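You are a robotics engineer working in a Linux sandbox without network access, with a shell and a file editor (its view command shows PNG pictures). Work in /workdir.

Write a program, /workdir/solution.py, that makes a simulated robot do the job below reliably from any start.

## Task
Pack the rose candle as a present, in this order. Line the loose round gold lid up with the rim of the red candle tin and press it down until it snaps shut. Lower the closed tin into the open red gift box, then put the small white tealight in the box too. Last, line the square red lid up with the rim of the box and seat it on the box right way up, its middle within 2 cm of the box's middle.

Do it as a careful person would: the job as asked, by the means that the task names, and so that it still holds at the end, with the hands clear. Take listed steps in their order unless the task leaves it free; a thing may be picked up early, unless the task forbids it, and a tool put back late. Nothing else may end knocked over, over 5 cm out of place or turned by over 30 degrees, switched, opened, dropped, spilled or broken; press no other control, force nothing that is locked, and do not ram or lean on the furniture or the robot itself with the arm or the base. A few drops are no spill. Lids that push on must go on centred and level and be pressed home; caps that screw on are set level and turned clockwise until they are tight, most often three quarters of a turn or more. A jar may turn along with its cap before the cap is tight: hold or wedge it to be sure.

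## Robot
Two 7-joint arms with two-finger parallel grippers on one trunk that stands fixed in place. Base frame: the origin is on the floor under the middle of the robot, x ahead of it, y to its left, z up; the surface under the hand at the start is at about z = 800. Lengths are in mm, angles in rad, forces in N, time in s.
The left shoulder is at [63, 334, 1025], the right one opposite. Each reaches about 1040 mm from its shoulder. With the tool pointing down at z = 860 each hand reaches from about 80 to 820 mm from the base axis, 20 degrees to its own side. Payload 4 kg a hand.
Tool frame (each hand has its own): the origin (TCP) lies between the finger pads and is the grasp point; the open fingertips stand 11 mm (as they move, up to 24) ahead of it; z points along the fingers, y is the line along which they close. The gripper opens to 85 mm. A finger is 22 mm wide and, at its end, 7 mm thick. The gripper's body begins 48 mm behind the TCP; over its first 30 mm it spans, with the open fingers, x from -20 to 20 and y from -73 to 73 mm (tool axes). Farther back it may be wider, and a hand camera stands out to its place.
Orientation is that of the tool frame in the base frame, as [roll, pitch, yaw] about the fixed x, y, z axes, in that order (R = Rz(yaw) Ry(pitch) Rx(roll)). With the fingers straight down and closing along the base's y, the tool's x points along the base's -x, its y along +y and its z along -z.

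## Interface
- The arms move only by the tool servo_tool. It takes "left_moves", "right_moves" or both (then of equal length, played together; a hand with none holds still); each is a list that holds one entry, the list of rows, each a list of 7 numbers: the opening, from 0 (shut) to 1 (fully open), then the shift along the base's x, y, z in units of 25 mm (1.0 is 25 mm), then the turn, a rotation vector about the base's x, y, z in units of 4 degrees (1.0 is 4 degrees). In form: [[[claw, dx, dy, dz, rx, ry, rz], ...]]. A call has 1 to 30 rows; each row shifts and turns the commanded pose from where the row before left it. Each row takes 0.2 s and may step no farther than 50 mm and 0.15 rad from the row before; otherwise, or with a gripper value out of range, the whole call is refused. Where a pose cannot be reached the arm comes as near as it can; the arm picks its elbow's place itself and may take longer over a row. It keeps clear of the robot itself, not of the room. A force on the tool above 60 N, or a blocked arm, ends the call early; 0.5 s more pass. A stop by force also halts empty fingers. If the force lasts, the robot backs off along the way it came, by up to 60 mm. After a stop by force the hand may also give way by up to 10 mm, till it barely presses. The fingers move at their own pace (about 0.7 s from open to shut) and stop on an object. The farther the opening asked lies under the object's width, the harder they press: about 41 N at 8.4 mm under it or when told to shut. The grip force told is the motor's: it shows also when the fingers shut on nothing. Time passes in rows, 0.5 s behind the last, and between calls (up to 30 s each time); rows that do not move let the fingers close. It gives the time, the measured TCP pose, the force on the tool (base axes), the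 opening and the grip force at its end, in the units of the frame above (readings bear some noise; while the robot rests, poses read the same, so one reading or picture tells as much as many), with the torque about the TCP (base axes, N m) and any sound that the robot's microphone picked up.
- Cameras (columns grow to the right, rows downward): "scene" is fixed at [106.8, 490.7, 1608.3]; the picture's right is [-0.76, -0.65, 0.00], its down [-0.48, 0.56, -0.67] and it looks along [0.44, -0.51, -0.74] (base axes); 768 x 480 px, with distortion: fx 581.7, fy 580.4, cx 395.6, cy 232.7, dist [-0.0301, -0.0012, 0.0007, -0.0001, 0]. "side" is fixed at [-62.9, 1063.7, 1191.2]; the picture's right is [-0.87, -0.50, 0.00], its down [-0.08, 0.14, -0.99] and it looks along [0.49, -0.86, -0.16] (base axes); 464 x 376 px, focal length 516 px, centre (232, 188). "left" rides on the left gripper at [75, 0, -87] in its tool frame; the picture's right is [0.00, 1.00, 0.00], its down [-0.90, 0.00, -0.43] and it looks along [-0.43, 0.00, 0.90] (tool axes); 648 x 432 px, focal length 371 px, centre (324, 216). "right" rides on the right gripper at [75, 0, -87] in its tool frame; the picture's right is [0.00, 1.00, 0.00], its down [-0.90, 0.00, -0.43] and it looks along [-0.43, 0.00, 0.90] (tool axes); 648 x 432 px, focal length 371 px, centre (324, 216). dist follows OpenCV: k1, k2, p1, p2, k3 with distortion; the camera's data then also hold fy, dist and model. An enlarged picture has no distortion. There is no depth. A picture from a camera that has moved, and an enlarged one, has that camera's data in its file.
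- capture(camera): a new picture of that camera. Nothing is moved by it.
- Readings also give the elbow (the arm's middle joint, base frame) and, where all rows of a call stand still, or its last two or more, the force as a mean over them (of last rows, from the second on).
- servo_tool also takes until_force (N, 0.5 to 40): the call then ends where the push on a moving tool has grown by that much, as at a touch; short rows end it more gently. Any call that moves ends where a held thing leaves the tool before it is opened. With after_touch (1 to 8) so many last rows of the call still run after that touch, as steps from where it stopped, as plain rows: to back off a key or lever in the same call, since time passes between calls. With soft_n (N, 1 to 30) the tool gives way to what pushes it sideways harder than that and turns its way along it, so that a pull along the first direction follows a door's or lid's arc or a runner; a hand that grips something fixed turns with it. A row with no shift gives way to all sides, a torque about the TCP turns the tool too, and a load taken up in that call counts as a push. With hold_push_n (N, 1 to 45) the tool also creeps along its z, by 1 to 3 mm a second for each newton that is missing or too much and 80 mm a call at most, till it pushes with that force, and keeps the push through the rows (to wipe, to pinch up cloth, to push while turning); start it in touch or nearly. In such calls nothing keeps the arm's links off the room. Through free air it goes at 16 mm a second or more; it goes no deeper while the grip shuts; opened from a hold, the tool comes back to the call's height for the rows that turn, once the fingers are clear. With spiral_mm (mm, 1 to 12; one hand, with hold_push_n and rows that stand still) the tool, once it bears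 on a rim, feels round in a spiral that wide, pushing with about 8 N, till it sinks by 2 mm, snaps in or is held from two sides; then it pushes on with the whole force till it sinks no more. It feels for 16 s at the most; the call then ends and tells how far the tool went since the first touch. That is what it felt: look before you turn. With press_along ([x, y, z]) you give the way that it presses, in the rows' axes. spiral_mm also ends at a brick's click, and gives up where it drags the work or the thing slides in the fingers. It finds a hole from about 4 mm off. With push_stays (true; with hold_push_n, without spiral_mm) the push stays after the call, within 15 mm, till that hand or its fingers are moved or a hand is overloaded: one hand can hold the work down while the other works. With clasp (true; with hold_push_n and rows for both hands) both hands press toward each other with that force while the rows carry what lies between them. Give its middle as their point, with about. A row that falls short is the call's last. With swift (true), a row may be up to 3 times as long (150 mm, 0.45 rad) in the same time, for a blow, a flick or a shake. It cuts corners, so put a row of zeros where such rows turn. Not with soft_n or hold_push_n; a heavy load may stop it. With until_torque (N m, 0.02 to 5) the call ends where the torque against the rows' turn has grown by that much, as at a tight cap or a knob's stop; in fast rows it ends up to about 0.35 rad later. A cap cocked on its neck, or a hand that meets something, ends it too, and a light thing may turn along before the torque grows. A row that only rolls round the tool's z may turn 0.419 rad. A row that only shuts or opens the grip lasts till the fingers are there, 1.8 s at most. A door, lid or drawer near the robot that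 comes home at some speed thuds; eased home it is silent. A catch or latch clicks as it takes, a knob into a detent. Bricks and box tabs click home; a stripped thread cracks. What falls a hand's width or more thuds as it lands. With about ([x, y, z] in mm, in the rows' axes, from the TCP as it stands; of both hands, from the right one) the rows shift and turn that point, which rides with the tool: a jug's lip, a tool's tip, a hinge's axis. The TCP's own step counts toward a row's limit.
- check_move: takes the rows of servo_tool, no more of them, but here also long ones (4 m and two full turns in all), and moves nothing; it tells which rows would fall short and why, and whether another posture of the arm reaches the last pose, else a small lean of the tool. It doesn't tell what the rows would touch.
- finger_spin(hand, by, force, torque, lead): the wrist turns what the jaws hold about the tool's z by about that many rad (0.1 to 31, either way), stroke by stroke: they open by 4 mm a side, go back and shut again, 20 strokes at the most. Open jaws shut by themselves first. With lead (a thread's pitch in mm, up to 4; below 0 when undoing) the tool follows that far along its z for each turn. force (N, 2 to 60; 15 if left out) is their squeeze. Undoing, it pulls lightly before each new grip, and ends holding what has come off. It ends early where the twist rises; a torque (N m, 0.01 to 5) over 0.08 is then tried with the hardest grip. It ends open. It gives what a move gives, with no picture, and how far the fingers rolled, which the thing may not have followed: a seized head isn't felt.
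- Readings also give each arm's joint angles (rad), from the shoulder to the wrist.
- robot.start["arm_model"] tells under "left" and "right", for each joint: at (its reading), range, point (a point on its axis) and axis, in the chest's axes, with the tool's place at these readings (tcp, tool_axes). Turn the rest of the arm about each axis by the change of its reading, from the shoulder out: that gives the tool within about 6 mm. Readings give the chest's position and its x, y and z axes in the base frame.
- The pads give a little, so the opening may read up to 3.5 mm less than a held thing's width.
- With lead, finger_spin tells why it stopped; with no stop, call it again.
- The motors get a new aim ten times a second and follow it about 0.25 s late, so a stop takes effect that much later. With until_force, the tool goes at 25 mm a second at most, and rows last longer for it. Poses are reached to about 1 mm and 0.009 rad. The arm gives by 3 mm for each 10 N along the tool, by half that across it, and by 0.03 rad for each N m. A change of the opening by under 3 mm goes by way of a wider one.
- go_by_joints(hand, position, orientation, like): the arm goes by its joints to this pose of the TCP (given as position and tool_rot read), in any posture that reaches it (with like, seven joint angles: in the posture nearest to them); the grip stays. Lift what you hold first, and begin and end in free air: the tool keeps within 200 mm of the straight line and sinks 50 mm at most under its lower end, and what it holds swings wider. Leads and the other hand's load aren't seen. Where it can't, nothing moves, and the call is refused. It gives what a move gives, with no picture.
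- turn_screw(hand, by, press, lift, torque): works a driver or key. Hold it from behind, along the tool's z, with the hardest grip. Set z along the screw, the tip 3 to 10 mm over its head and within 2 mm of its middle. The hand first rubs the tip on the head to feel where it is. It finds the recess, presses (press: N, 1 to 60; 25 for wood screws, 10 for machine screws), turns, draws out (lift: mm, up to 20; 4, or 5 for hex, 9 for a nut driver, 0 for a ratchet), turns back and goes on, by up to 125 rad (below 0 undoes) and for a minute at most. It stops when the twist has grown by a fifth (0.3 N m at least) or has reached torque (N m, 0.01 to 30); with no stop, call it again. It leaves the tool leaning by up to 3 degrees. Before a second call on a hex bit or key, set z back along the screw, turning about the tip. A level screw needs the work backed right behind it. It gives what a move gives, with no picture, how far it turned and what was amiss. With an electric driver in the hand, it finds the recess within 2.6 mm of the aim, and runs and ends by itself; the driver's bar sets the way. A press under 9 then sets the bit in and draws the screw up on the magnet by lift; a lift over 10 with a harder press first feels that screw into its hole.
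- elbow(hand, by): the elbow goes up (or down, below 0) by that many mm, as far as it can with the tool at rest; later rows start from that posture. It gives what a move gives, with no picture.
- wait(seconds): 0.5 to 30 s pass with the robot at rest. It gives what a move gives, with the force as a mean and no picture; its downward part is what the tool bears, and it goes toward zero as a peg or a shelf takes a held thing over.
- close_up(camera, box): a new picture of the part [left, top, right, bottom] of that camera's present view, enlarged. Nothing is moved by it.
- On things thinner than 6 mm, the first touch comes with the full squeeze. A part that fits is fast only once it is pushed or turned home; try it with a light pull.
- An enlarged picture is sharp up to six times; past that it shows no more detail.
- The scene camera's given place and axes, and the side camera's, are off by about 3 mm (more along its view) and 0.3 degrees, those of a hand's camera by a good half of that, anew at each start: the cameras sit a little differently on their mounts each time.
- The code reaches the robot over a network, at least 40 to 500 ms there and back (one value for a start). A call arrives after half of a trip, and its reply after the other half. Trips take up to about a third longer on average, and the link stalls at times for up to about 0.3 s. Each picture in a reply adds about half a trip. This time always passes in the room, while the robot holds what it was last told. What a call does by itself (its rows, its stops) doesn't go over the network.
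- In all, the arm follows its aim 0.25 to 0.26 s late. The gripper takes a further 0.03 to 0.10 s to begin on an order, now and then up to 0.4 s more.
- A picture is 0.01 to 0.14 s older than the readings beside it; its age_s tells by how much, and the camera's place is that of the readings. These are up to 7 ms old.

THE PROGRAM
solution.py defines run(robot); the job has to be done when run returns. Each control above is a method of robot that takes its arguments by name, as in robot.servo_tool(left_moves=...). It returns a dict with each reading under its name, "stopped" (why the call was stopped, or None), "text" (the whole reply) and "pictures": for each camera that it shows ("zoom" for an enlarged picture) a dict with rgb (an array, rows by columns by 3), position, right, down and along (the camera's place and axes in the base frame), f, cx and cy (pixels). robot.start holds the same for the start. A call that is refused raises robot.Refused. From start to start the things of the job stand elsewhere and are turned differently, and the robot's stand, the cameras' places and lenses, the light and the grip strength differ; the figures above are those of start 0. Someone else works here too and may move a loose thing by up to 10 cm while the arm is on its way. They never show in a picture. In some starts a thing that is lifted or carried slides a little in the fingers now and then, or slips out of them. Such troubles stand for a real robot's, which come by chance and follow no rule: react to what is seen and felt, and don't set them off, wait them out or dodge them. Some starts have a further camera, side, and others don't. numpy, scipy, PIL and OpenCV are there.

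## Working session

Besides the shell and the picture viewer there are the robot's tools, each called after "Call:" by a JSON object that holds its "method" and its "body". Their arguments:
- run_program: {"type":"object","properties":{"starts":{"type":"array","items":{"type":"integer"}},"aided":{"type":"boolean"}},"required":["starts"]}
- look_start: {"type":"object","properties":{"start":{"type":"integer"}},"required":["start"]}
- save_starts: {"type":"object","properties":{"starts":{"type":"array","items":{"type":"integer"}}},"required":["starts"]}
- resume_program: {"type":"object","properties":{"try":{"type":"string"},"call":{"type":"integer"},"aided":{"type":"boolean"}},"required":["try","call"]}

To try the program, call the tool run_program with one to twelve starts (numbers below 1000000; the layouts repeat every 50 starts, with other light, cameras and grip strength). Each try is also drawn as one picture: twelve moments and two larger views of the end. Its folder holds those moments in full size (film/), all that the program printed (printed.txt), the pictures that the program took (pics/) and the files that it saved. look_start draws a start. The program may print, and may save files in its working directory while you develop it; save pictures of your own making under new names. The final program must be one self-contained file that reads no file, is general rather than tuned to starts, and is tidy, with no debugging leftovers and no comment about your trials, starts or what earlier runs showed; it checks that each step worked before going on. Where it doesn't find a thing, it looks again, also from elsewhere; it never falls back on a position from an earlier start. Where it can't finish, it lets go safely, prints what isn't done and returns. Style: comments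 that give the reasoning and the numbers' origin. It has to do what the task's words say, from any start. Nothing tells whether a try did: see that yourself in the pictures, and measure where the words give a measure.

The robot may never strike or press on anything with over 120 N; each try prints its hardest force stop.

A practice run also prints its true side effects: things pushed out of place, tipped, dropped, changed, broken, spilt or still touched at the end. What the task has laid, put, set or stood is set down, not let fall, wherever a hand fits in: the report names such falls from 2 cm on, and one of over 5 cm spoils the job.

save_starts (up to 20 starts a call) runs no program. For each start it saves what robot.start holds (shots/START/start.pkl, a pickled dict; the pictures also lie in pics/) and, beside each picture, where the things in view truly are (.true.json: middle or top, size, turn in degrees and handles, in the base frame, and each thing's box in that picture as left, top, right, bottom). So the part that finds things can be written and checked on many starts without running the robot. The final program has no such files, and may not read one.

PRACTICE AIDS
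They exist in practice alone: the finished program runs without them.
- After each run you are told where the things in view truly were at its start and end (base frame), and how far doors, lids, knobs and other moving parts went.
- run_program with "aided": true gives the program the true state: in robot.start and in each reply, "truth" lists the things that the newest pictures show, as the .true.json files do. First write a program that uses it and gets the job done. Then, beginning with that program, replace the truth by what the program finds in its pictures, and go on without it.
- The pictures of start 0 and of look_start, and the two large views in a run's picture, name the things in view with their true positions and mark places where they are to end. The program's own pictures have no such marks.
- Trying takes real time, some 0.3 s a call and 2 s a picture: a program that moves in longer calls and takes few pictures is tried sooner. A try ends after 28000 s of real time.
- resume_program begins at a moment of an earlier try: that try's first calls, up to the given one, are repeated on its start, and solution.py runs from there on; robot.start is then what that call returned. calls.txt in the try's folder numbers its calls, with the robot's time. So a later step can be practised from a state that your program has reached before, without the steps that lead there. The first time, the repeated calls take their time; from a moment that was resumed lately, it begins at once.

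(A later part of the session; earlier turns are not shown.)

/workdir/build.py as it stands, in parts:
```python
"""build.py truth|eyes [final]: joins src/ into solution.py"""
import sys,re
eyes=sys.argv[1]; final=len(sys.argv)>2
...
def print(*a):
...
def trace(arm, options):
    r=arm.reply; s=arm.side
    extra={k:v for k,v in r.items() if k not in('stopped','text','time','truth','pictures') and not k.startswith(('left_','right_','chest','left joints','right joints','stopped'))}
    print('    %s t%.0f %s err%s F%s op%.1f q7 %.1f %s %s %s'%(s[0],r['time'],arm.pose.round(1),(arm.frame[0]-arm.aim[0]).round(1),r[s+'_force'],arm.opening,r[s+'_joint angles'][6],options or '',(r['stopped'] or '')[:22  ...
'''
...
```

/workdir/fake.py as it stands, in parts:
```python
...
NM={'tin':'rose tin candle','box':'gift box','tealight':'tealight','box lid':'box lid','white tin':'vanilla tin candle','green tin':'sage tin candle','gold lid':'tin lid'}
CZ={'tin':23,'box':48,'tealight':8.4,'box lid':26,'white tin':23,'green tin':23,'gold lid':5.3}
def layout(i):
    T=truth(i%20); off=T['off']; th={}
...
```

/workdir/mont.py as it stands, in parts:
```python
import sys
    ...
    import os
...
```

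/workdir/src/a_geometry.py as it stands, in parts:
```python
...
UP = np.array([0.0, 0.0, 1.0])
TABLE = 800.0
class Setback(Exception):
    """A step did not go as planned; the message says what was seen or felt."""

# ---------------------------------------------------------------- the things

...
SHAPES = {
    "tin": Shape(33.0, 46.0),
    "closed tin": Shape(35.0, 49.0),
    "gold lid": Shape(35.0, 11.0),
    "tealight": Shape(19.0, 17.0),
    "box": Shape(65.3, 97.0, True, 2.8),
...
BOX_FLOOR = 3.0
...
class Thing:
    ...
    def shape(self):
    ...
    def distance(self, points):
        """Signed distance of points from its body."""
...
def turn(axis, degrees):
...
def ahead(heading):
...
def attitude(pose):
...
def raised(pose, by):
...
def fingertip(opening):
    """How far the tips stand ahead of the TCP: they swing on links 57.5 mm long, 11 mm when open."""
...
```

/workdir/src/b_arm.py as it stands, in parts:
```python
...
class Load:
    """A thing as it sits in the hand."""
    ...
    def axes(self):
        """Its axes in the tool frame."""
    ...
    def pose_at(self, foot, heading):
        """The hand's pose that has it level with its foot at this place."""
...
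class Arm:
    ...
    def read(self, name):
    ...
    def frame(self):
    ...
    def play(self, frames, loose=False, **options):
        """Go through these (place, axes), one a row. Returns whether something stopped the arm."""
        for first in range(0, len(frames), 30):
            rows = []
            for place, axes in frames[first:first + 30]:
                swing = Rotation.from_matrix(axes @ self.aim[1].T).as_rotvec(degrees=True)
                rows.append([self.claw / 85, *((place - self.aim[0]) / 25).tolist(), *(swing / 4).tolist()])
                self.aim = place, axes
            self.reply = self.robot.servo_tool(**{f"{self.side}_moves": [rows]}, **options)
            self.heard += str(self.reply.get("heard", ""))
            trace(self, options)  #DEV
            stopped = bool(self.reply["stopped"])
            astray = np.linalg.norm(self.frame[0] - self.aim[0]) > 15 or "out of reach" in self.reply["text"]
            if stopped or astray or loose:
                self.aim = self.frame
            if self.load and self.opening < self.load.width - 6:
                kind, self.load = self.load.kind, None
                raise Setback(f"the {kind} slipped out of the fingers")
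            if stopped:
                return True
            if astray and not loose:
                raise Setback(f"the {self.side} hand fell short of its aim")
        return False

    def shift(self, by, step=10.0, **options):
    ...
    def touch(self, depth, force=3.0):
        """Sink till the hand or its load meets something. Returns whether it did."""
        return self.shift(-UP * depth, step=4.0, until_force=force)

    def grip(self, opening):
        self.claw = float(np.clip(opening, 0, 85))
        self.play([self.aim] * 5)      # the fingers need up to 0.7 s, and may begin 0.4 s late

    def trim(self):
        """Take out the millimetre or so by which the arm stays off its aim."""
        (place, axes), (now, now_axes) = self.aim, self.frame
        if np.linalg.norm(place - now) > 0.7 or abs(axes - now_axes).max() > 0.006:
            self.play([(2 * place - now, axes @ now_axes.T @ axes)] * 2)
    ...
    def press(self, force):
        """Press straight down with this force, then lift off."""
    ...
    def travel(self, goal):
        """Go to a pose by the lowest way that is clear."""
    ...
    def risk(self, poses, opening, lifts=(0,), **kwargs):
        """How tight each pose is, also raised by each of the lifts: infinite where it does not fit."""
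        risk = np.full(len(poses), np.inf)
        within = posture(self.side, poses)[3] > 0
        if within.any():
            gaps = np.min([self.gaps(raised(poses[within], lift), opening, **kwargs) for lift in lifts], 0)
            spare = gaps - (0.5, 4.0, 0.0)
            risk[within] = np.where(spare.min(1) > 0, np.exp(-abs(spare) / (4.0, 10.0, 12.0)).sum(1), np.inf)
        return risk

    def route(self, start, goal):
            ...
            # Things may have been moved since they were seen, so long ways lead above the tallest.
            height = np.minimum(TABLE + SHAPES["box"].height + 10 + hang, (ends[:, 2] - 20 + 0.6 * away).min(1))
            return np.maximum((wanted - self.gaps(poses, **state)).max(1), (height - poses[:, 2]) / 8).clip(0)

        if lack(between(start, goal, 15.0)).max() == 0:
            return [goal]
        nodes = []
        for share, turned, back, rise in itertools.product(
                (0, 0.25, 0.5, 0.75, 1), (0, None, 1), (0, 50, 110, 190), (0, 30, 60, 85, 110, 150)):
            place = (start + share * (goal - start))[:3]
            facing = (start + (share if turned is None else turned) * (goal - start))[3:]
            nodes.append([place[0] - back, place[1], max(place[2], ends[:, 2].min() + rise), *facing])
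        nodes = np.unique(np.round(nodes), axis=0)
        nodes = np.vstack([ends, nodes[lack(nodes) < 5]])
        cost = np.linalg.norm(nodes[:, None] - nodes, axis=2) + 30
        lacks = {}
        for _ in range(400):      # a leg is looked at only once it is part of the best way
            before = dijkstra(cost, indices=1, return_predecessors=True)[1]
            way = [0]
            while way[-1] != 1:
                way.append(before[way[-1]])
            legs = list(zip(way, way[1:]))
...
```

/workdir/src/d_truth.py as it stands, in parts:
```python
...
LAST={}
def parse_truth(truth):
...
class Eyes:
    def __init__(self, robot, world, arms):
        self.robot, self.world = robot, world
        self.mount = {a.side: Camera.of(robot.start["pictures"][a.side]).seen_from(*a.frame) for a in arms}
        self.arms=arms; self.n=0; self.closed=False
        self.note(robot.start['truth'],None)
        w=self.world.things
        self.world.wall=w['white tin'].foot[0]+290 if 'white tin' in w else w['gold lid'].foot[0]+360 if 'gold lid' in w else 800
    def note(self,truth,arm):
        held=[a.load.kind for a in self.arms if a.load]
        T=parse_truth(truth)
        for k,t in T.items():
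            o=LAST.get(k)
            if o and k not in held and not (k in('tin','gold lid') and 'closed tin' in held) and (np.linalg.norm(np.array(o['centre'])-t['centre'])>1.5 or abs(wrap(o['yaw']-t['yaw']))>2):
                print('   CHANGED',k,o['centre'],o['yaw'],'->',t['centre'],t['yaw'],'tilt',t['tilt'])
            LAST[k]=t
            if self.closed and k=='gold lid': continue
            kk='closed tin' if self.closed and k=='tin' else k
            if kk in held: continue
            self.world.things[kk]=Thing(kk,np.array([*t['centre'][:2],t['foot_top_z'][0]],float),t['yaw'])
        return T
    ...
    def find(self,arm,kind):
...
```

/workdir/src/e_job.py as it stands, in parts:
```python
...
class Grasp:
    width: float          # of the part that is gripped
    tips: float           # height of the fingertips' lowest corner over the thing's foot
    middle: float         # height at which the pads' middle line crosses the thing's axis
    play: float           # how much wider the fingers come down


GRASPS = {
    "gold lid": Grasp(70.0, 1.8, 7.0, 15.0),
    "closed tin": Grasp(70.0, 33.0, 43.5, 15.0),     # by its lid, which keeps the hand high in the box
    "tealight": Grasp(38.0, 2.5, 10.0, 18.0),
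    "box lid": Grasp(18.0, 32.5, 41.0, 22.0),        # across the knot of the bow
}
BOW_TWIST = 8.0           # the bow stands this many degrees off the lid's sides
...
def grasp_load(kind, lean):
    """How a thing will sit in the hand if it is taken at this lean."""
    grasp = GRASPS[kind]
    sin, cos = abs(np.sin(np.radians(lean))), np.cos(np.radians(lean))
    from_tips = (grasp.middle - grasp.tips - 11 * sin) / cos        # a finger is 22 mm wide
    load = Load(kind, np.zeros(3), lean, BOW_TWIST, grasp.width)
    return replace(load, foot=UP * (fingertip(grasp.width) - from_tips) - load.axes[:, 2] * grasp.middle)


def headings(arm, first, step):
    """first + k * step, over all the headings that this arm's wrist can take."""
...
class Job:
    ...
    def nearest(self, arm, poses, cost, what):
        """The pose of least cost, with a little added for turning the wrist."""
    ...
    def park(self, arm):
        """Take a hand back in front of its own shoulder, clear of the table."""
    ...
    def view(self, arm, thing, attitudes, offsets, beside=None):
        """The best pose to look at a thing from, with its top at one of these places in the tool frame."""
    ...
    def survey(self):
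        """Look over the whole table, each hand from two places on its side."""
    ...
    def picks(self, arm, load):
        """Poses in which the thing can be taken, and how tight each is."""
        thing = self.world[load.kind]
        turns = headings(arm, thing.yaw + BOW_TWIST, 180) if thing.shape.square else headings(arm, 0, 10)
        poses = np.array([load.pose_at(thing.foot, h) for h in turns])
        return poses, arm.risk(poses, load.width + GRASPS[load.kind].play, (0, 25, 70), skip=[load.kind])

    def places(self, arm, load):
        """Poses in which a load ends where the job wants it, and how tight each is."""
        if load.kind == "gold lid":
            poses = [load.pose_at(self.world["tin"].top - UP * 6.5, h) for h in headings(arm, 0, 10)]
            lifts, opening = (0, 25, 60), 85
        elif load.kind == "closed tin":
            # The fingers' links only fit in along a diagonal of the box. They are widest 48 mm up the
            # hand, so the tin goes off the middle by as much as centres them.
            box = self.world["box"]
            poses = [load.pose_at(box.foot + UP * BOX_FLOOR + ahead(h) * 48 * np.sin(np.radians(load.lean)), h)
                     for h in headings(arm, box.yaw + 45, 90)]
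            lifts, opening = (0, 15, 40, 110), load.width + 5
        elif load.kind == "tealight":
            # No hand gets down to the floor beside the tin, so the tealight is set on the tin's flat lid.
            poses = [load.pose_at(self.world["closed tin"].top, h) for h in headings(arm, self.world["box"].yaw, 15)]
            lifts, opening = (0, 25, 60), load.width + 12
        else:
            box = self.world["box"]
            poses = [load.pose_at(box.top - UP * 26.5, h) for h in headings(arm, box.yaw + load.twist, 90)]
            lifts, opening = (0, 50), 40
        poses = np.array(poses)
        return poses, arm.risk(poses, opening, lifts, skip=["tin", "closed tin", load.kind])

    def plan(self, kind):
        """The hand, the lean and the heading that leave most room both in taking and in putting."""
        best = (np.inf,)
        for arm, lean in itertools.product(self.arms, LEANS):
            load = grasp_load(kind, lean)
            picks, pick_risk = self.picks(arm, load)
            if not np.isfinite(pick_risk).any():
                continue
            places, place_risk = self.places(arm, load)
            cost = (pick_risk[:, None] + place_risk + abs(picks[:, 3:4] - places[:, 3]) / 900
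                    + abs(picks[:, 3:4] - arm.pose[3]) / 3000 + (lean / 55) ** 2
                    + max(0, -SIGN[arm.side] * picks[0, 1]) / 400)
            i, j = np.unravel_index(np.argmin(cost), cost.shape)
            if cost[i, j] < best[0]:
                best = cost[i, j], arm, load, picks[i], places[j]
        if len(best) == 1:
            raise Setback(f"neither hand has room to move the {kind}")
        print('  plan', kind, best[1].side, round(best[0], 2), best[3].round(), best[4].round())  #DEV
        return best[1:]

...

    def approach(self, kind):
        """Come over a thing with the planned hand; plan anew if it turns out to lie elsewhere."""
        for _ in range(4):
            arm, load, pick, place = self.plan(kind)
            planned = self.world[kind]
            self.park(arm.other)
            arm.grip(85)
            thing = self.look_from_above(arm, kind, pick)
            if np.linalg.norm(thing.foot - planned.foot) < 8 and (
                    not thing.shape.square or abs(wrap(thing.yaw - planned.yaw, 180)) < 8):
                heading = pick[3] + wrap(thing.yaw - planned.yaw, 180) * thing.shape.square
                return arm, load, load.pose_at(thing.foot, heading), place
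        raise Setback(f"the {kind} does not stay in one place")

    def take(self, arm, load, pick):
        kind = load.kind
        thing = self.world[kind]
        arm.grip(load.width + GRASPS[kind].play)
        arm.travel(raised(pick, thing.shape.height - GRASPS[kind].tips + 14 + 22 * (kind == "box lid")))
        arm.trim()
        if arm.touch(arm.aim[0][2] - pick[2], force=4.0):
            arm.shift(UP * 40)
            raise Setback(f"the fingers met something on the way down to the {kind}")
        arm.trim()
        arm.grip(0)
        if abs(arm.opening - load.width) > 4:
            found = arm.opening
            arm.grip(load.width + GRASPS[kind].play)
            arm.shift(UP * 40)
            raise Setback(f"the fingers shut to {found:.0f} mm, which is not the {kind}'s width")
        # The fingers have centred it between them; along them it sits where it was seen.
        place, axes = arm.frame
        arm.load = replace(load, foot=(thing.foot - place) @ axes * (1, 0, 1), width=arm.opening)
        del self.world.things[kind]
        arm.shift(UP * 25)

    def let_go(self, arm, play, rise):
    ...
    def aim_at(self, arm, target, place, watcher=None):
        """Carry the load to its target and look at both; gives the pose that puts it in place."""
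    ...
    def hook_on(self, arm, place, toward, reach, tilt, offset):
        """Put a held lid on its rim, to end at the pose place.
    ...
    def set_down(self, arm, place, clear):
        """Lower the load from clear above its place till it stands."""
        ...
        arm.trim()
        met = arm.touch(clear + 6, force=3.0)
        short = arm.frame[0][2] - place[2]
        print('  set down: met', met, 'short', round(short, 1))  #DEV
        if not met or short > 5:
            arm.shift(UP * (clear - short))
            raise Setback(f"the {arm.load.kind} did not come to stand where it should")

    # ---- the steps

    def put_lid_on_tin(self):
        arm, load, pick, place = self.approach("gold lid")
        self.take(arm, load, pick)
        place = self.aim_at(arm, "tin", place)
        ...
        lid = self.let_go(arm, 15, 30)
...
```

```bash
cd /workdir && tail -8 runs/011_start10/calls.txt | cut -c1-400; ls runs/011_start10/pics runs/011_start10/film; python3 mont.py pics/a.png runs/011_start10/pics/*left.png
```

```text
23 48.5 s capture
24 50.5 s servo_tool
25 52.1 s servo_tool
26 53.4 s servo_tool
27 54.9 s servo_tool
28 55.2 s capture
29 55.6 s capture
30 56.0 s capture
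runs/011_start10/film:
00_0s.png
01_10s.png
02_18s.png
03_18s.png
04_26s.png
05_32s.png
06_39s.png
07_48s.png
08_55s.png
09_55s.png
10_56s.png
11_56s.png

runs/011_start10/pics:
000_left.json
000_left.png
000_right.json
000_right.png
000_scene.json
000_scene.png
000_side.json
000_side.png
002_left.json
002_left.png
006_left.json
006_left.png
010_right.json
010_right.png
012_right.json
012_right.png
018_left.json
018_left.png
029_left.json
029_left.png
035_left.json
035_left.png
036_right.json
036_right.png
037_scene.json
037_scene.png
```

View /workdir/pics/a.png

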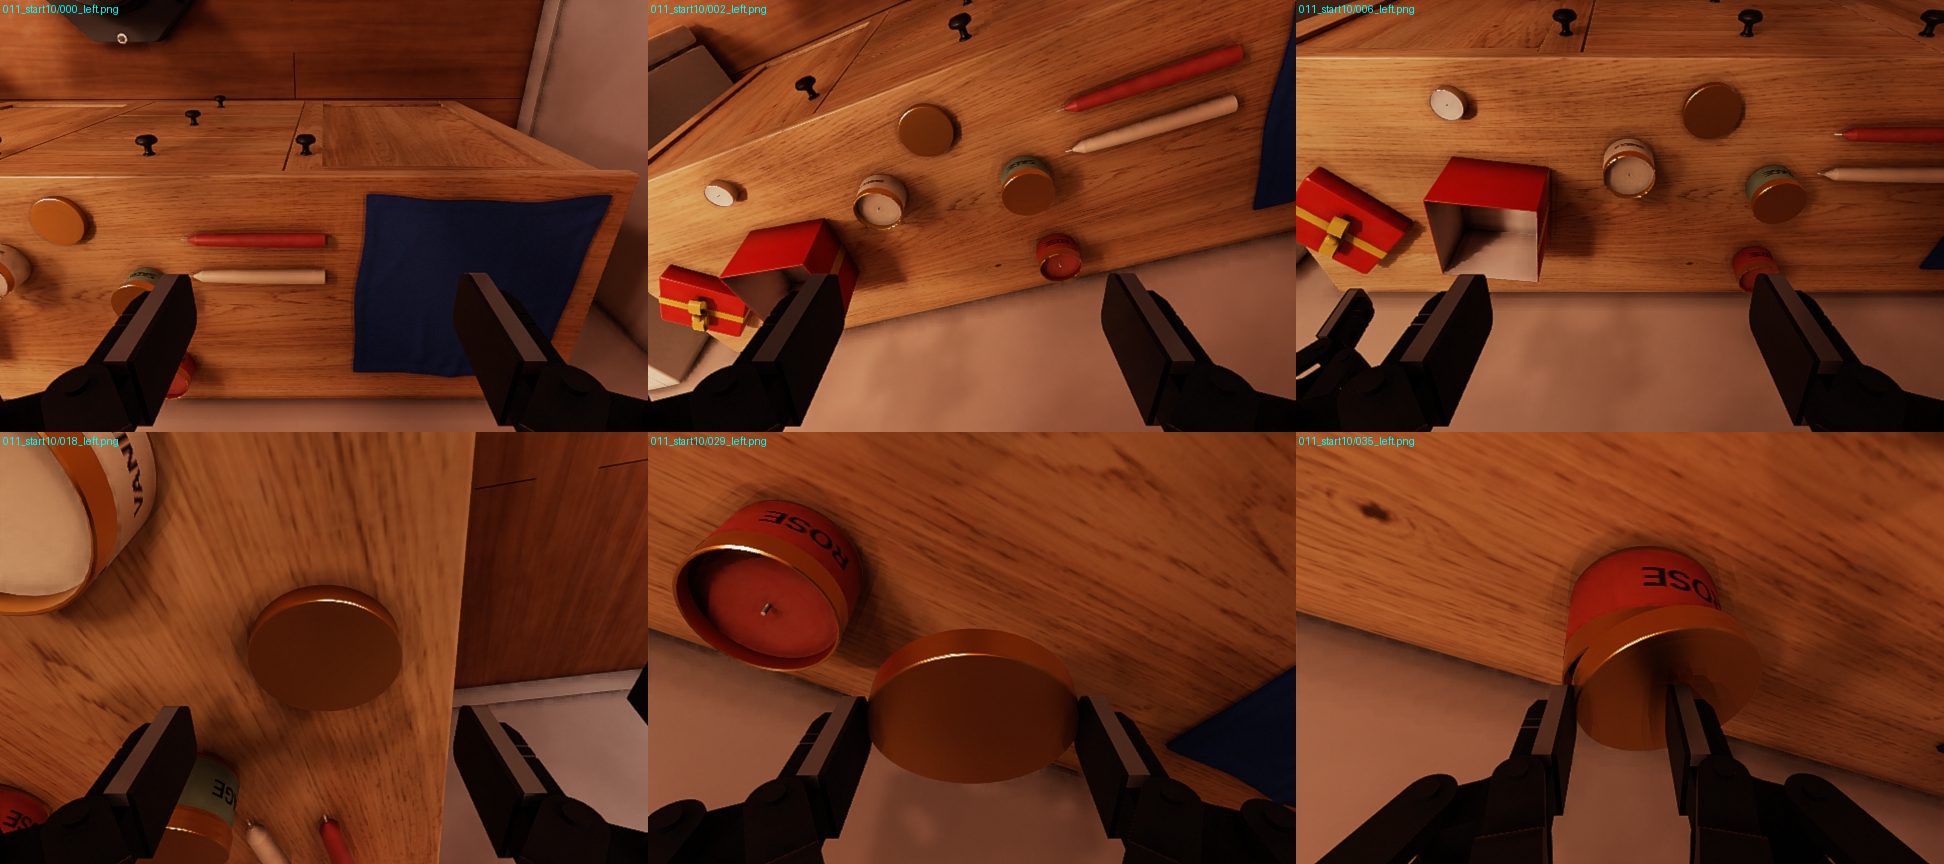

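```bash
cd /workdir && python3 - <<'EOF'
s=open('src/b_arm.py').read()
# wider net for the route
s=s.replace('''        nodes = np.unique(np.round(nodes), axis=0)
''','''            if not self.load and rise > 80:
                nodes.append([*nodes[-1][:4], 0.0])       # an empty hand may turn upright
        nodes = np.unique(np.round(nodes), axis=0)
''')
s=s.replace("(0, 50, 110, 190), (0, 30, 60, 85, 110, 150)","(0, 50, 110, 190, 290), (0, 30, 60, 85, 110, 150)")
s=s.replace("spare = gaps - (0.5, 4.0, 0.0)","spare = gaps - (-1.5, 4.0, 0.0)")
s=s.replace('''        return self.shift(-UP * depth, step=4.0, until_force=force)
''','''        return self.shift(-UP * depth, step=4.0, until_force=force)

    def sink_to(self, height, force=3.0):
        """Go straight down to this height of the TCP in true stages. Returns whether it met something."""
        for stage in np.linspace(self.aim[0][2], height, int((self.aim[0][2] - height) / 45) + 2)[1:]:
            self.trim()
            if self.touch(self.aim[0][2] - stage, force):
                return True
        return False
''')
s=s.replace('''                kind, self.load = self.load.kind, None
''','''                kind, self.load = self.load.kind, None
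                self.claw = self.opening
''')
open('src/b_arm.py','w').write(s)

s=open('src/e_job.py').read()
s=s.replace('''"gold lid": Grasp(70.0, 1.8, 7.0, 15.0),''','''"gold lid": Grasp(70.0, 0.6, 7.0, 15.0, 4.0),    # thin: as deep as the table lets the fingers''')
s=s.replace('''    play: float           # how much wider the fingers come down
''','''    play: float           # how much wider the fingers come down
    aside: float = 0.0    # how far it sits toward the lower corner of pads that lean
''')
s=s.replace('''    from_tips = (grasp.middle - grasp.tips - 11 * sin) / cos        # a finger is 22 mm wide
    load = Load(kind, np.zeros(3), lean, BOW_TWIST, grasp.width)
    return replace(load, foot=UP * (fingertip(grasp.width) - from_tips) - load.axes[:, 2] * grasp.middle)
''','''    aside = grasp.aside * np.sign(lean)
    from_tips = (grasp.middle - grasp.tips - (11 - abs(aside)) * sin) / cos       # a finger is 22 mm wide
    load = Load(kind, np.zeros(3), lean, BOW_TWIST, grasp.width)
    return replace(load, foot=(aside, 0, fingertip(grasp.width) - from_tips) - load.axes[:, 2] * grasp.middle)
''')
s=s.replace('''            poses = [load.pose_at(box.foot + UP * BOX_FLOOR + ahead(h) * 48 * np.sin(np.radians(load.lean)), h)
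                     for h in headings(arm, box.yaw + 45, 90)]''','''            off = 48 * np.sin(np.radians(load.lean)) + np.array([0, -2.5, 2.5])
            poses = [load.pose_at(box.foot + UP * BOX_FLOOR + ahead(h) * d, h)
                     for h in headings(arm, box.yaw + 45, 90) for d in off]''')
s=s.replace('''    def plan(self, kind):
        """The hand, the lean and the heading that leave most room both in taking and in putting."""''','''    def spots(self, arm, load):
        """Poses that stand a load on a free part of the table, best near at hand and in reach of both arms."""
        things = [t for t in self.world.things.values() if t.kind != load.kind]
        size = SHAPES[load.kind].half * (1.42 if SHAPES[load.kind].square else 1)
        ys = [t.foot[1] for t in self.world.things.values()] + [arm.pose[1]]
        feet = np.array([(x, y, TABLE) for x in np.arange(self.world.wall - 400 + size, self.world.wall - 120, 25)
                         for y in np.arange(min(ys), min(max(ys), 350), 25)])      # the table is 420 mm deep
        room = np.min([t.distance(feet * (1, 1, 0) + UP * (t.foot[2] + 5)) for t in things], 0) - size
        room[[any(np.linalg.norm(t.foot - foot) < t.shape.half for t in things) for foot in feet]] = 0
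        here = arm.frame[0] if arm.load else self.world[load.kind].foot
        cost = np.exp(-room / 20) + np.linalg.norm(feet - here, axis=1) / 1000 + np.hypot(feet[:, 0] - 450, feet[:, 1]) / 600
        best = [i for i in np.argsort(cost)[:6] if room[i] > 10]
        poses = np.array([load.pose_at(feet[i], h) for i in best for h in headings(arm, 0, 20)]).reshape(-1, 5)
        risk = arm.risk(poses, load.width + GRASPS[load.kind].play, (0, 40), skip=[load.kind])
        return poses, risk + np.repeat(cost[best], len(headings(arm, 0, 20)))

    def plan(self, kind, targets):
        """The hand, the lean and the heading that leave most room both in taking and in putting."""''')
s=s.replace("places, place_risk = self.places(arm, load)\n","places, place_risk = targets(arm, load)\n")
s=s.replace('''            raise Setback(f"neither hand has room to move the {kind}")''','''            raise NoRoom(f"neither hand has room to move the {kind}")''')
s=s.replace("def approach(self, kind):","def approach(self, kind, targets):").replace("self.plan(kind)","self.plan(kind, targets)")
s=s.replace('''        return poses, arm.risk(poses, load.width + GRASPS[load.kind].play, (0, 25, 70), skip=[load.kind])''','''        return poses, np.maximum(arm.risk(poses, load.width + GRASPS[load.kind].play, (0, 25, 70), skip=[load.kind]),
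                                 arm.risk(poses, load.width, skip=[load.kind]))''')
s=s.replace('''        arm.trim()
        if arm.touch(arm.aim[0][2] - pick[2], force=4.0):
''','''        if arm.sink_to(pick[2], force=4.0) and arm.frame[0][2] > pick[2] + 2:
''')
s=s.replace('''        arm.trim()
        met = arm.touch(clear + 6, force=3.0)
''','''        met = arm.sink_to(place[2] - 8)
''')
a=s.index('    # ---- the steps')
s=s[:a]+'''    def set_aside(self, arm):
        """Stand what a hand holds on a free part of the table."""
        kind = arm.load.kind
        place = self.nearest(arm, *self.spots(arm, arm.load), f"put the {kind} down")
        arm.travel(raised(place, 25))
        arm.sink_to(place[2] - 15)
        self.world.things[kind] = self.let_go(arm, GRASPS[kind].play, 45)

    def fetch(self, kind):
        """Come over a thing, ready to take it to its place.

        One that lies on something else, or that no single grip brings to its place, is first stood on
        a free part of the table.
        """
        if abs(self.world[kind].foot[2] - TABLE) < 4:
            try:
                return self.approach(kind, self.places)
            except NoRoom:
                pass
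        arm, load, pick, _ = self.approach(kind, self.spots)
        self.take(arm, load, pick)
        self.set_aside(arm)
        return self.approach(kind, self.places)

    # ---- the steps

    def put_lid_on_tin(self):
        arm, load, pick, place = self.fetch("gold lid")
        self.take(arm, load, pick)
        place = self.aim_at(arm, "tin", place)
        self.hook_on(arm, place, -ahead(place[3]) * (1 if place[4] >= 0 else -1), 35.0, 9.0, 5.5)
        lid = self.let_go(arm, 15, 30)
        self.world.things.pop("tin")
        self.world.things["closed tin"] = Thing("closed tin", np.array([*lid.foot[:2], TABLE]))

    def close_tin(self):
        if "closed tin" not in self.world.things:
            self.put_lid_on_tin()
        arm, _, pose, _ = self.approach("closed tin", lambda arm, load: self.picks(arm, load))
        tin = self.world["closed tin"]
        arm.grip(0)
        corner = np.array([11 * np.sign(round(pose[4])), 0, fingertip(0)])
        arm.travel(np.array([*(tin.top + UP * 15 - attitude(pose) @ corner), *pose[3:]]))
        arm.trim()
        arm.touch(20)
        before = (arm.frame[0] + arm.frame[1] @ corner)[2]
        arm.heard = ""
        arm.press(40)
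        print('  press: top', round(before, 1), 'heard', arm.heard)  #DEV
        if "snap" not in arm.heard:
            raise Setback("the lid did not snap")

    def inside(self, kind):
        box, thing = self.world["box"], self.world[kind]
        return abs((thing.foot - box.foot) @ turn(UP, box.yaw))[:2].max() < box.shape.half - 10

    def put_tin_in_box(self):
        if self.inside("closed tin"):
            return
        arm, load, pick, place = self.fetch("closed tin")
        self.take(arm, load, pick)
        place = self.aim_at(arm, "box", place)
        self.set_down(arm, place, 94 + 16)
        self.world.things["closed tin"] = self.let_go(arm, 6, 75)

    def put_tealight_in_box(self):
        if self.inside("tealight"):
            return
        arm, load, pick, place = self.fetch("tealight")
        self.take(arm, load, pick)
        place = self.aim_at(arm, "box", place)
        self.set_down(arm, place, 45 + 16)
        self.world.things["tealight"] = self.let_go(arm, 12, 70)

    def put_lid_on_box(self):
        arm, load, pick, place = self.fetch("box lid")
        watcher = arm.other
        attitudes = itertools.product(headings(watcher, 0, 20), (15, 30, 45, -15, -30))
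        offsets = [(75 - 0.27 * d, y, d - 87) for d in (300, 380, 460, 560) for y in (-0.3 * d, 0, 0.3 * d)]
        watcher.travel(self.view(watcher, self.world["box"], attitudes, offsets, np.array([arm.pose, place, raised(place, 50)])))
        self.take(arm, load, pick)
        place = self.aim_at(arm, "box", place, watcher)
        yaw = place[3] - arm.load.twist
        toward = min((ahead(yaw + 45 + 90 * k) for k in range(4)), key=lambda d: d[0])
        self.hook_on(arm, place, toward, 98.0, 6.0, 7.0)
        self.world.things["box lid"] = self.let_go(arm, 22, 40)
        self.eyes.find(watcher, "box lid")

    def free_hands(self):
        """After a setback: lift clear, put down what is held, and draw both hands back."""
        for arm in sorted(self.arms, key=lambda a: a.pose[2]):
            for thing in self.world.things.values():
                pass
            if arm.pose[2] < TABLE + 165:
                arm.shift(UP * min(45, TABLE + 165 - arm.pose[2]))
            if arm.load:
                self.park(arm.other)
                self.set_aside(arm)
        for arm in self.arms:
            self.park(arm)
            arm.grip(85)

    def run(self):
        steps = [self.close_tin, self.put_tin_in_box, self.put_tealight_in_box, self.put_lid_on_box]
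        fresh = False
        for _ in range(8):
            try:
                if not fresh:
                    if self.world.things and _: self.free_hands()
                    self.survey()
                while steps:
                    print("STEP", steps[0].__name__)
                    steps[0]()
                    steps.pop(0)
                for arm in self.arms:
                    self.park(arm)
                print("DONE")
                return
            except Setback as setback:
                print("SETBACK", setback)
        print("GAVE UP")


def run(robot):
    Job(robot).run()
'''
open('src/e_job.py','w').write(s)
s=open('src/a_geometry.py').read()
s=s.replace('''# ---------------------------------------------------------------- the things''','''class NoRoom(Setback):
    """No pose of the arms fits."""


# ---------------------------------------------------------------- the things''')
open('src/a_geometry.py','w').write(s)
s=open('src/d_truth.py').read()
s=s.replace('''        for k,t in T.items():
            o=LAST.get(k)''','''        g,t=T.get('gold lid') or LAST.get('gold lid'),T.get('tin') or LAST.get('tin')
        self.closed=bool(g and t and 'gold lid' not in held and np.linalg.norm(np.array(g['centre'])-t['centre']-UP*21.5)<3.5) or 'closed tin' in held
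        for k in (('tin','gold lid') if self.closed else ('closed tin',)): self.world.things.pop(k,None)
        for k,t in T.items():
            o=LAST.get(k)''')
s=s.replace("np.array([*t['centre'][:2],t['foot_top_z'][0]],float)","np.array([*t['centre'][:2],t['centre'][2]-CZ[k]],float)").replace("LAST={}","LAST={}\nCZ={'tin':23,'box':48,'tealight':8.4,'box lid':26,'white tin':23,'green tin':23,'gold lid':5.3}")
s=s.replace("print('   CHANGED',k,","print('   MOVED' if k not in self.handled else '   changed',k,").replace("self.arms=arms;","self.handled=set(); self.arms=arms;").replace("        T=parse_truth(truth)\n","        T=parse_truth(truth); self.handled|=set(held)\n")
open('src/d_truth.py','w').write(s)
s=open('build.py').read()
s=s.replace("[:22 if 'as was asked' in (r['stopped'] or '') else 300]",".replace('the force on the tool changed by as much as was asked; the commanded pose now lies on the row\\\\'s line, as far along as the tool got','TOUCH')")
s=s.replace("    print('    %s t%.0f","    print('    %s t%.0f")
open('build.py','w').write(s)
EOF
sed -i 's/^            for thing in self.world.things.values():$/XXX/; /^XXX$/,+1d' src/e_job.py
python3 build.py truth; export OMP_NUM_THREADS=1 OPENBLAS_NUM_THREADS=1; time python3 fake.py "[0,5,11,28,37,56,57,72]" v
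```

```text
0 17 99 ['DONE']
5 17 99 ['DONE']
11 17 109 ['DONE']
28 29 126 ['SETBACK no clear way was found for the left hand', 'DONE']
37 17 106 ['DONE']
56 26 121 ['SETBACK no clear way was found for the left hand', 'DONE']
57 28 143 ['SETBACK no clear way was found for the left hand', 'DONE']
72 18 132 ['DONE']
real	1m32.830s
user	2m45.727s
sys	0m2.858s
```

Call:
{"method": "run_program", "body": {"starts": [8,10,11,12,13,14,15,16,17,18,19,5], "aided": true}}

```text
start 8: the program ran to its end; ended at 197 s after 105 calls; force stops 0; side effects: none; picture: runs/012_start8/film.png
truly, at the start (base frame, mm): rose tin candle middle [720.0, 224.0, 823.0], turned -175.0 degrees; gift box middle [641.0, -8.0, 848.0], turned -155.0 degrees; tealight middle [569.0, 272.0, 808.0], turned -137.0 degrees; box lid middle [645.0, -193.0, 826.0], turned -83.0 degrees; tin lid middle [490.0, 280.0, 805.0], turned -90.0 degrees; vanilla tin candle middle [560.0, 180.0, 823.0], turned -90.0 degrees; tin lid middle [600.0, 380.0, 844.0], turned -90.0 degrees; sage tin candle middle [600.0, 380.0, 823.0], turned -90.0 degrees
truly, at the end (base frame, mm): rose tin candle middle [661.0, -14.0, 827.0], turned -176.0 degrees; gift box middle [647.0, -10.0, 848.0], turned -155.0 degrees; tealight middle [660.0, -14.0, 862.0], turned -101.0 degrees; box lid middle [647.0, -11.0, 897.0], turned -154.0 degrees; taper candle middle [519.0, 540.0, 809.0], turned 5.0 degrees; taper candle middle [579.0, 540.0, 809.0], turned 5.0 degrees; tin lid middle [600.0, 380.0, 844.0], turned -90.0 degrees
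truly, parts that move: top sideboard drawer slides from 0 (shut) to 308 (open) mm: 0 at the start, 0 to 0 on the way, 0 at the end; middle sideboard drawer slides from 0 (shut) to 308 (open) mm: 0 at the start, 0 to 0 on the way, 0 at the end
DONE

start 10: the program ran to its end; ended at 224 s after 107 calls; force stops 0; side effects: none; picture: runs/012_start10/film.png
truly, at the start (base frame, mm): rose tin candle middle [707.0, 342.0, 823.0], turned -99.0 degrees; gift box middle [579.0, -52.0, 848.0], turned -7.0 degrees; tealight middle [428.0, -86.0, 808.0], turned 137.0 degrees; box lid middle [619.0, -298.0, 826.0], turned -47.0 degrees; vanilla tin candle middle [510.0, 130.0, 823.0], turned -90.0 degrees; taper candle middle [469.0, 490.0, 809.0], turned 5.0 degrees; glass storage jar middle [678.0, 30.0, 1442.0], turned -90.0 degrees; tin lid middle [440.0, 230.0, 805.0], turned -90.0 degrees; taper candle middle [529.0, 490.0, 809.0], turned 5.0 degrees
truly, at the end (base frame, mm): rose tin candle middle [602.0, -35.0, 827.0], turned -101.0 degrees; gift box middle [584.0, -48.0, 848.0], turned -7.0 degrees; tealight middle [603.0, -35.0, 862.0], turned 46.0 degrees; box lid middle [585.0, -47.0, 897.0], turned -7.0 degrees; taper candle middle [469.0, 490.0, 809.0], turned 5.0 degrees; taper candle middle [529.0, 490.0, 809.0], turned 5.0 degrees; tin lid middle [550.0, 330.0, 844.0], turned -90.0 degrees; sage tin candle middle [550.0, 330.0, 823.0], turned -90.0 degrees
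truly, parts that move: top sideboard drawer slides from 0 (shut) to 308 (open) mm: 0 at the start, 0 to 0 on the way, 0 at the end; middle sideboard drawer slides from 0 (shut) to 308 (open) mm: 0 at the start, 0 to 0 on the way, 0 at the end; right sideboard door turns from 0 (shut) to 108 (open) degrees: 0 at the start, 0 to 0 on the way, 0 at the end
DONE

start 11: the program ran to its end; ended at 119 s after 62 calls; force stops 0; side effects: tin candle/cap is still touched; picture: runs/012_start11/film.png
truly, at the start (base frame, mm): rose tin candle middle [734.0, 465.0, 823.0], turned 20.0 degrees; gift box middle [665.0, 66.0, 848.0], turned -118.0 degrees; tealight middle [450.0, 240.0, 808.0], turned -145.0 degrees; box lid middle [591.0, -184.0, 826.0], turned -15.0 degrees; tin lid middle [490.0, 330.0, 805.0], turned -90.0 degrees; tin lid middle [600.0, 430.0, 844.0], turned -90.0 degrees; vanilla tin candle middle [560.0, 230.0, 823.0], turned -90.0 degrees; sage tin candle middle [600.0, 430.0, 823.0], turned -90.0 degrees; taper candle middle [519.0, 590.0, 809.0], turned 5.0 degrees
truly, at the end (base frame, mm): rose tin candle middle [646.0, 90.0, 936.0], turned -9.0 degrees; gift box middle [665.0, 66.0, 848.0], turned -118.0 degrees; tealight middle [450.0, 240.0, 808.0], turned -145.0 degrees; box lid middle [591.0, -184.0, 826.0], turned -15.0 degrees; tin lid middle [646.0, 90.0, 957.0], turned -160.0 degrees; vanilla tin candle middle [560.0, 230.0, 823.0], turned -90.0 degrees; tin lid middle [600.0, 430.0, 844.0], turned -90.0 degrees; sage tin candle middle [600.0, 430.0, 823.0], turned -90.0 degrees
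truly, parts that move: top sideboard drawer slides from 0 (shut) to 308 (open) mm: 0 at the start, 0 to 0 on the way, 0 at the end; middle sideboard drawer slides from 0 (shut) to 308 (open) mm: 0 at the start, 0 to 0 on the way, 0 at the end
SETBACK the left hand fell short of its aim
SETBACK the left hand fell short of its aim
SETBACK the left hand fell short of its aim
SETBACK the left hand fell short of its aim
SETBACK the left hand fell short of its aim
SETBACK the left hand fell short of its aim
SETBACK the left hand fell short of its aim
SETBACK the left hand fell short of its aim
GAVE UP

start 12: the program ran to its end; ended at 268 s after 136 calls; force stops 0; side effects: none; picture: runs/012_start12/film.png
truly, at the start (base frame, mm): rose tin candle middle [757.0, 327.0, 823.0], turned 108.0 degrees; gift box middle [626.0, -103.0, 848.0], turned 162.0 degrees; tealight middle [754.0, 52.0, 808.0], turned 148.0 degrees; box lid middle [694.0, -311.0, 826.0], turned 42.0 degrees; vanilla tin candle middle [610.0, 130.0, 823.0], turned -90.0 degrees
truly, at the end (base frame, mm): rose tin candle middle [725.0, 273.0, 823.0], turned 99.0 degrees; gift box middle [626.0, -103.0, 848.0], turned 162.0 degrees; tealight middle [754.0, 52.0, 808.0], turned 148.0 degrees; box lid middle [694.0, -311.0, 826.0], turned 42.0 degrees; taper candle middle [569.0, 490.0, 809.0], turned 5.0 degrees
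truly, parts that move: top sideboard drawer slides from 0 (shut) to 308 (open) mm: 0 at the start, 0 to 0 on the way, 0 at the end; middle sideboard drawer slides from 0 (shut) to 308 (open) mm: 0 at the start, 0 to 0 on the way, 0 at the end
SETBACK the closed tin slipped out of the fingers
SETBACK the closed tin has not been found
SETBACK the closed tin has not been found
SETBACK the closed tin has not been found
SETBACK the closed tin has not been found
SETBACK the closed tin has not been found
SETBACK the closed tin has not been found
SETBACK the closed tin has not been found
GAVE UP

start 13: the program ran to its end; ended at 243 s after 121 calls; force stops 0; side effects: none; picture: runs/012_start13/film.png
truly, at the start (base frame, mm): rose tin candle middle [783.0, 163.0, 823.0], turned 162.0 degrees; gift box middle [633.0, -4.0, 848.0], turned -160.0 degrees; tealight middle [540.0, 207.0, 808.0], turned -97.0 degrees; box lid middle [668.0, -193.0, 826.0], turned 10.0 degrees; tin lid middle [540.0, 330.0, 805.0], turned -90.0 degrees; vanilla tin candle middle [610.0, 230.0, 823.0], turned -90.0 degrees; tin lid middle [650.0, 430.0, 844.0], turned -90.0 degrees; sage tin candle middle [650.0, 430.0, 823.0], turned -90.0 degrees
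truly, at the end (base frame, mm): rose tin candle middle [649.0, -12.0, 827.0], turned 137.0 degrees; gift box middle [637.0, -6.0, 848.0], turned -160.0 degrees; tealight middle [649.0, -12.0, 862.0], turned -163.0 degrees; box lid middle [637.0, -7.0, 897.0], turned 20.0 degrees; taper candle middle [569.0, 590.0, 809.0], turned 5.0 degrees
truly, parts that move: top sideboard drawer slides from 0 (shut) to 308 (open) mm: 0 at the start, 0 to 0 on the way, 0 at the end; middle sideboard drawer slides from 0 (shut) to 308 (open) mm: 0 at the start, 0 to 0 on the way, 0 at the end
SETBACK no clear way was found for the left hand
DONE

start 14: the program ran to its end; ended at 206 s after 105 calls; force stops 0; side effects: none; picture: runs/012_start14/film.png
truly, at the start (base frame, mm): rose tin candle middle [697.0, 284.0, 823.0], turned 97.0 degrees; gift box middle [532.0, 51.0, 848.0], turned 27.0 degrees; tealight middle [676.0, 109.0, 808.0], turned 11.0 degrees; box lid middle [608.0, -123.0, 826.0], turned 2.0 degrees; vanilla tin candle middle [560.0, 230.0, 823.0], turned -90.0 degrees; tin lid middle [490.0, 330.0, 805.0], turned -90.0 degrees; tin lid middle [600.0, 430.0, 844.0], turned -90.0 degrees; sage tin candle middle [600.0, 430.0, 823.0], turned -90.0 degrees; glass storage jar middle [728.0, 130.0, 1442.0], turned -90.0 degrees
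truly, at the end (base frame, mm): rose tin candle middle [545.0, 47.0, 827.0], turned 99.0 degrees; gift box middle [537.0, 49.0, 848.0], turned 27.0 degrees; tealight middle [545.0, 48.0, 862.0], turned 13.0 degrees; box lid middle [538.0, 49.0, 897.0], turned 27.0 degrees; taper candle middle [519.0, 590.0, 809.0], turned 5.0 degrees; tin lid middle [600.0, 430.0, 844.0], turned -90.0 degrees; taper candle middle [579.0, 590.0, 809.0], turned 5.0 degrees; sage tin candle middle [600.0, 430.0, 823.0], turned -90.0 degrees
truly, parts that move: top sideboard drawer slides from 0 (shut) to 308 (open) mm: 0 at the start, 0 to 0 on the way, 0 at the end; middle sideboard drawer slides from 0 (shut) to 308 (open) mm: 0 at the start, 0 to 0 on the way, 0 at the end
DONE

start 15: the program ran to its end; ended at 223 s after 108 calls; force stops 0; side effects: none; picture: runs/012_start15/film.png
truly, at the start (base frame, mm): rose tin candle middle [627.0, 215.0, 823.0], turned 36.0 degrees; gift box middle [466.0, 42.0, 848.0], turned 145.0 degrees; tealight middle [422.0, 206.0, 808.0], turned 162.0 degrees; box lid middle [537.0, -235.0, 826.0], turned 12.0 degrees; tin lid middle [440.0, 280.0, 805.0], turned -90.0 degrees; vanilla tin candle middle [510.0, 180.0, 823.0], turned -90.0 degrees
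truly, at the end (base frame, mm): rose tin candle middle [480.0, 44.0, 827.0], turned 25.0 degrees; gift box middle [472.0, 42.0, 848.0], turned 145.0 degrees; tealight middle [481.0, 43.0, 862.0], turned 152.0 degrees; box lid middle [472.0, 43.0, 897.0], turned 55.0 degrees; taper candle middle [469.0, 540.0, 809.0], turned 5.0 degrees; taper candle middle [529.0, 540.0, 809.0], turned 5.0 degrees; tin lid middle [550.0, 380.0, 844.0], turned -90.0 degrees; sage tin candle middle [550.0, 380.0, 823.0], turned -90.0 degrees
truly, parts that move: top sideboard drawer slides from 0 (shut) to 308 (open) mm: 0 at the start, 0 to 0 on the way, 0 at the end; middle sideboard drawer slides from 0 (shut) to 308 (open) mm: 0 at the start, 0 to 0 on the way, 0 at the end
DONE

start 16: the program ran to its end; ended at 200 s after 108 calls; force stops 0; side effects: none; picture: runs/012_start16/film.png
truly, at the start (base frame, mm): rose tin candle middle [664.0, 473.0, 823.0], turned 10.0 degrees; gift box middle [670.0, -31.0, 848.0], turned -23.0 degrees; tealight middle [715.0, 145.0, 808.0], turned 4.0 degrees; box lid middle [664.0, -248.0, 826.0], turned 156.0 degrees; tin lid middle [490.0, 280.0, 805.0], turned -90.0 degrees; tin lid middle [600.0, 380.0, 844.0], turned -90.0 degrees; vanilla tin candle middle [560.0, 180.0, 823.0], turned -90.0 degrees; sage tin candle middle [600.0, 380.0, 823.0], turned -90.0 degrees; taper candle middle [519.0, 540.0, 809.0], turned 5.0 degrees; taper candle middle [579.0, 540.0, 809.0], turned 5.0 degrees
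truly, at the end (base frame, mm): rose tin candle middle [684.0, -49.0, 827.0], turned 13.0 degrees; gift box middle [676.0, -29.0, 848.0], turned -22.0 degrees; tealight middle [684.0, -49.0, 862.0], turned 7.0 degrees; box lid middle [676.0, -28.0, 897.0], turned 158.0 degrees; taper candle middle [519.0, 540.0, 809.0], turned 5.0 degrees; taper candle middle [579.0, 540.0, 809.0], turned 5.0 degrees; tin lid middle [600.0, 380.0, 844.0], turned -90.0 degrees; sage tin candle middle [600.0, 380.0, 823.0], turned -90.0 degrees
truly, parts that move: top sideboard drawer slides from 0 (shut) to 308 (open) mm: 0 at the start, 0 to 0 on the way, 0 at the end; middle sideboard drawer slides from 0 (shut) to 308 (open) mm: 0 at the start, 0 to 0 on the way, 0 at the end
DONE

start 17: the program ran to its end; ended at 255 s after 120 calls; force stops 0; side effects: none; picture: runs/012_start17/film.png
truly, at the start (base frame, mm): rose tin candle middle [727.0, 428.0, 823.0], turned -142.0 degrees; gift box middle [484.0, 39.0, 848.0], turned 89.0 degrees; tealight middle [521.0, 139.0, 808.0], turned -178.0 degrees; box lid middle [577.0, -151.0, 826.0], turned -74.0 degrees; taper candle middle [469.0, 590.0, 809.0], turned 5.0 degrees
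truly, at the end (base frame, mm): rose tin candle middle [732.0, 429.0, 823.0], turned -143.0 degrees; gift box middle [484.0, 39.0, 848.0], turned 89.0 degrees; tealight middle [521.0, 139.0, 808.0], turned -178.0 degrees; box lid middle [577.0, -151.0, 826.0], turned -74.0 degrees; taper candle middle [469.0, 590.0, 809.0], turned 5.0 degrees; tin lid middle [550.0, 430.0, 844.0], turned -90.0 degrees; taper candle middle [529.0, 590.0, 809.0], turned 5.0 degrees; sage tin candle middle [550.0, 430.0, 823.0], turned -90.0 degrees
truly, parts that move: top sideboard drawer slides from 0 (shut) to 308 (open) mm: 0 at the start, 0 to 0 on the way, 0 at the end; middle sideboard drawer slides from 0 (shut) to 308 (open) mm: 0 at the start, 0 to 0 on the way, 0 at the end
SETBACK no clear way was found for the left hand
SETBACK the gold lid has not been found
SETBACK the gold lid has not been found
SETBACK the gold lid has not been found
SETBACK the gold lid has not been found
SETBACK the gold lid has not been found
SETBACK the gold lid has not been found
SETBACK the gold lid has not been found
GAVE UP

start 18: the program ran to its end; ended at 188 s after 104 calls; force stops 0; side effects: none; picture: runs/012_start18/film.png
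truly, at the start (base frame, mm): rose tin candle middle [643.0, 546.0, 823.0], turned 179.0 degrees; gift box middle [563.0, 76.0, 848.0], turned 64.0 degrees; tealight middle [638.0, 225.0, 808.0], turned -103.0 degrees; box lid middle [536.0, -139.0, 826.0], turned 36.0 degrees; tin lid middle [490.0, 330.0, 805.0], turned -90.0 degrees; tin lid middle [600.0, 430.0, 844.0], turned -90.0 degrees; sage tin candle middle [600.0, 430.0, 823.0], turned -90.0 degrees; vanilla tin candle middle [560.0, 230.0, 823.0], turned -90.0 degrees; jar candle middle [728.0, 310.0, 1405.0], turned -90.0 degrees; taper candle middle [519.0, 590.0, 809.0], turned 5.0 degrees
truly, at the end (base frame, mm): rose tin candle middle [575.0, 80.0, 827.0], turned 179.0 degrees; gift box middle [567.0, 77.0, 848.0], turned 64.0 degrees; tealight middle [575.0, 80.0, 862.0], turned -105.0 degrees; box lid middle [568.0, 78.0, 897.0], turned -26.0 degrees; taper candle middle [519.0, 590.0, 809.0], turned 5.0 degrees; tin lid middle [600.0, 430.0, 844.0], turned -90.0 degrees; taper candle middle [579.0, 590.0, 809.0], turned 5.0 degrees; sage tin candle middle [600.0, 430.0, 823.0], turned -90.0 degrees
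truly, parts that move: top sideboard drawer slides from 0 (shut) to 308 (open) mm: 0 at the start, 0 to 0 on the way, 0 at the end; middle sideboard drawer slides from 0 (shut) to 308 (open) mm: 0 at the start, 0 to 0 on the way, 0 at the end; right sideboard door turns from 0 (shut) to 108 (open) degrees: 0 at the start, 0 to 0 on the way, 0 at the end
DONE

start 19: the program ran to its end; ended at 253 s after 134 calls; force stops 0; side effects: none; picture: runs/012_start19/film.png
truly, at the start (base frame, mm): rose tin candle middle [706.0, 367.0, 823.0], turned 41.0 degrees; gift box middle [656.0, -122.0, 848.0], turned 76.0 degrees; tealight middle [620.0, 205.0, 808.0], turned -166.0 degrees; box lid middle [587.0, -343.0, 826.0], turned 3.0 degrees; vanilla tin candle middle [560.0, 130.0, 823.0], turned -90.0 degrees; taper candle middle [519.0, 490.0, 809.0], turned 5.0 degrees
truly, at the end (base frame, mm): rose tin candle middle [673.0, -139.0, 827.0], turned 42.0 degrees; gift box middle [660.0, -120.0, 848.0], turned 76.0 degrees; tealight middle [671.0, -140.0, 862.0], turned -140.0 degrees; box lid middle [661.0, -119.0, 897.0], turned -14.0 degrees; taper candle middle [519.0, 490.0, 809.0], turned 5.0 degrees; taper candle middle [579.0, 490.0, 809.0], turned 5.0 degrees
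truly, parts that move: top sideboard drawer slides from 0 (shut) to 308 (open) mm: 0 at the start, 0 to 0 on the way, 0 at the end; middle sideboard drawer slides from 0 (shut) to 308 (open) mm: 0 at the start, 0 to 0 on the way, 0 at the end
SETBACK the fingers shut to 0 mm, which is not the tealight's width
DONE

start 5: the program ran to its end; ended at 226 s after 109 calls; force stops 0; side effects: none; picture: runs/012_start5/film.png
truly, at the start (base frame, mm): rose tin candle middle [770.0, 353.0, 823.0], turned -116.0 degrees; gift box middle [679.0, 87.0, 848.0], turned 176.0 degrees; tealight middle [538.0, 117.0, 808.0], turned 27.0 degrees; box lid middle [532.0, -168.0, 826.0], turned 146.0 degrees; tin lid middle [490.0, 330.0, 805.0], turned -90.0 degrees; tin lid middle [600.0, 430.0, 844.0], turned -90.0 degrees; vanilla tin candle middle [560.0, 230.0, 823.0], turned -90.0 degrees; sage tin candle middle [600.0, 430.0, 823.0], turned -90.0 degrees; taper candle middle [519.0, 590.0, 809.0], turned 5.0 degrees; taper candle middle [579.0, 590.0, 809.0], turned 5.0 degrees
truly, at the end (base frame, mm): rose tin candle middle [700.0, 105.0, 827.0], turned -104.0 degrees; gift box middle [682.0, 91.0, 848.0], turned 176.0 degrees; tealight middle [700.0, 104.0, 862.0], turned 17.0 degrees; box lid middle [683.0, 91.0, 897.0], turned 176.0 degrees; taper candle middle [519.0, 590.0, 809.0], turned 5.0 degrees; tin lid middle [600.0, 430.0, 844.0], turned -90.0 degrees; taper candle middle [579.0, 590.0, 809.0], turned 5.0 degrees; sage tin candle middle [600.0, 430.0, 823.0], turned -90.0 degrees
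truly, parts that move: top sideboard drawer slides from 0 (shut) to 308 (open) mm: 0 at the start, 0 to 0 on the way, 0 at the end; middle sideboard drawer slides from 0 (shut) to 308 (open) mm: 0 at the start, 0 to 0 on the way, 0 at the end; right sideboard door turns from 0 (shut) to 108 (open) degrees: 0 at the start, 0 to 0 on the way, 0 at the end
DONE
```

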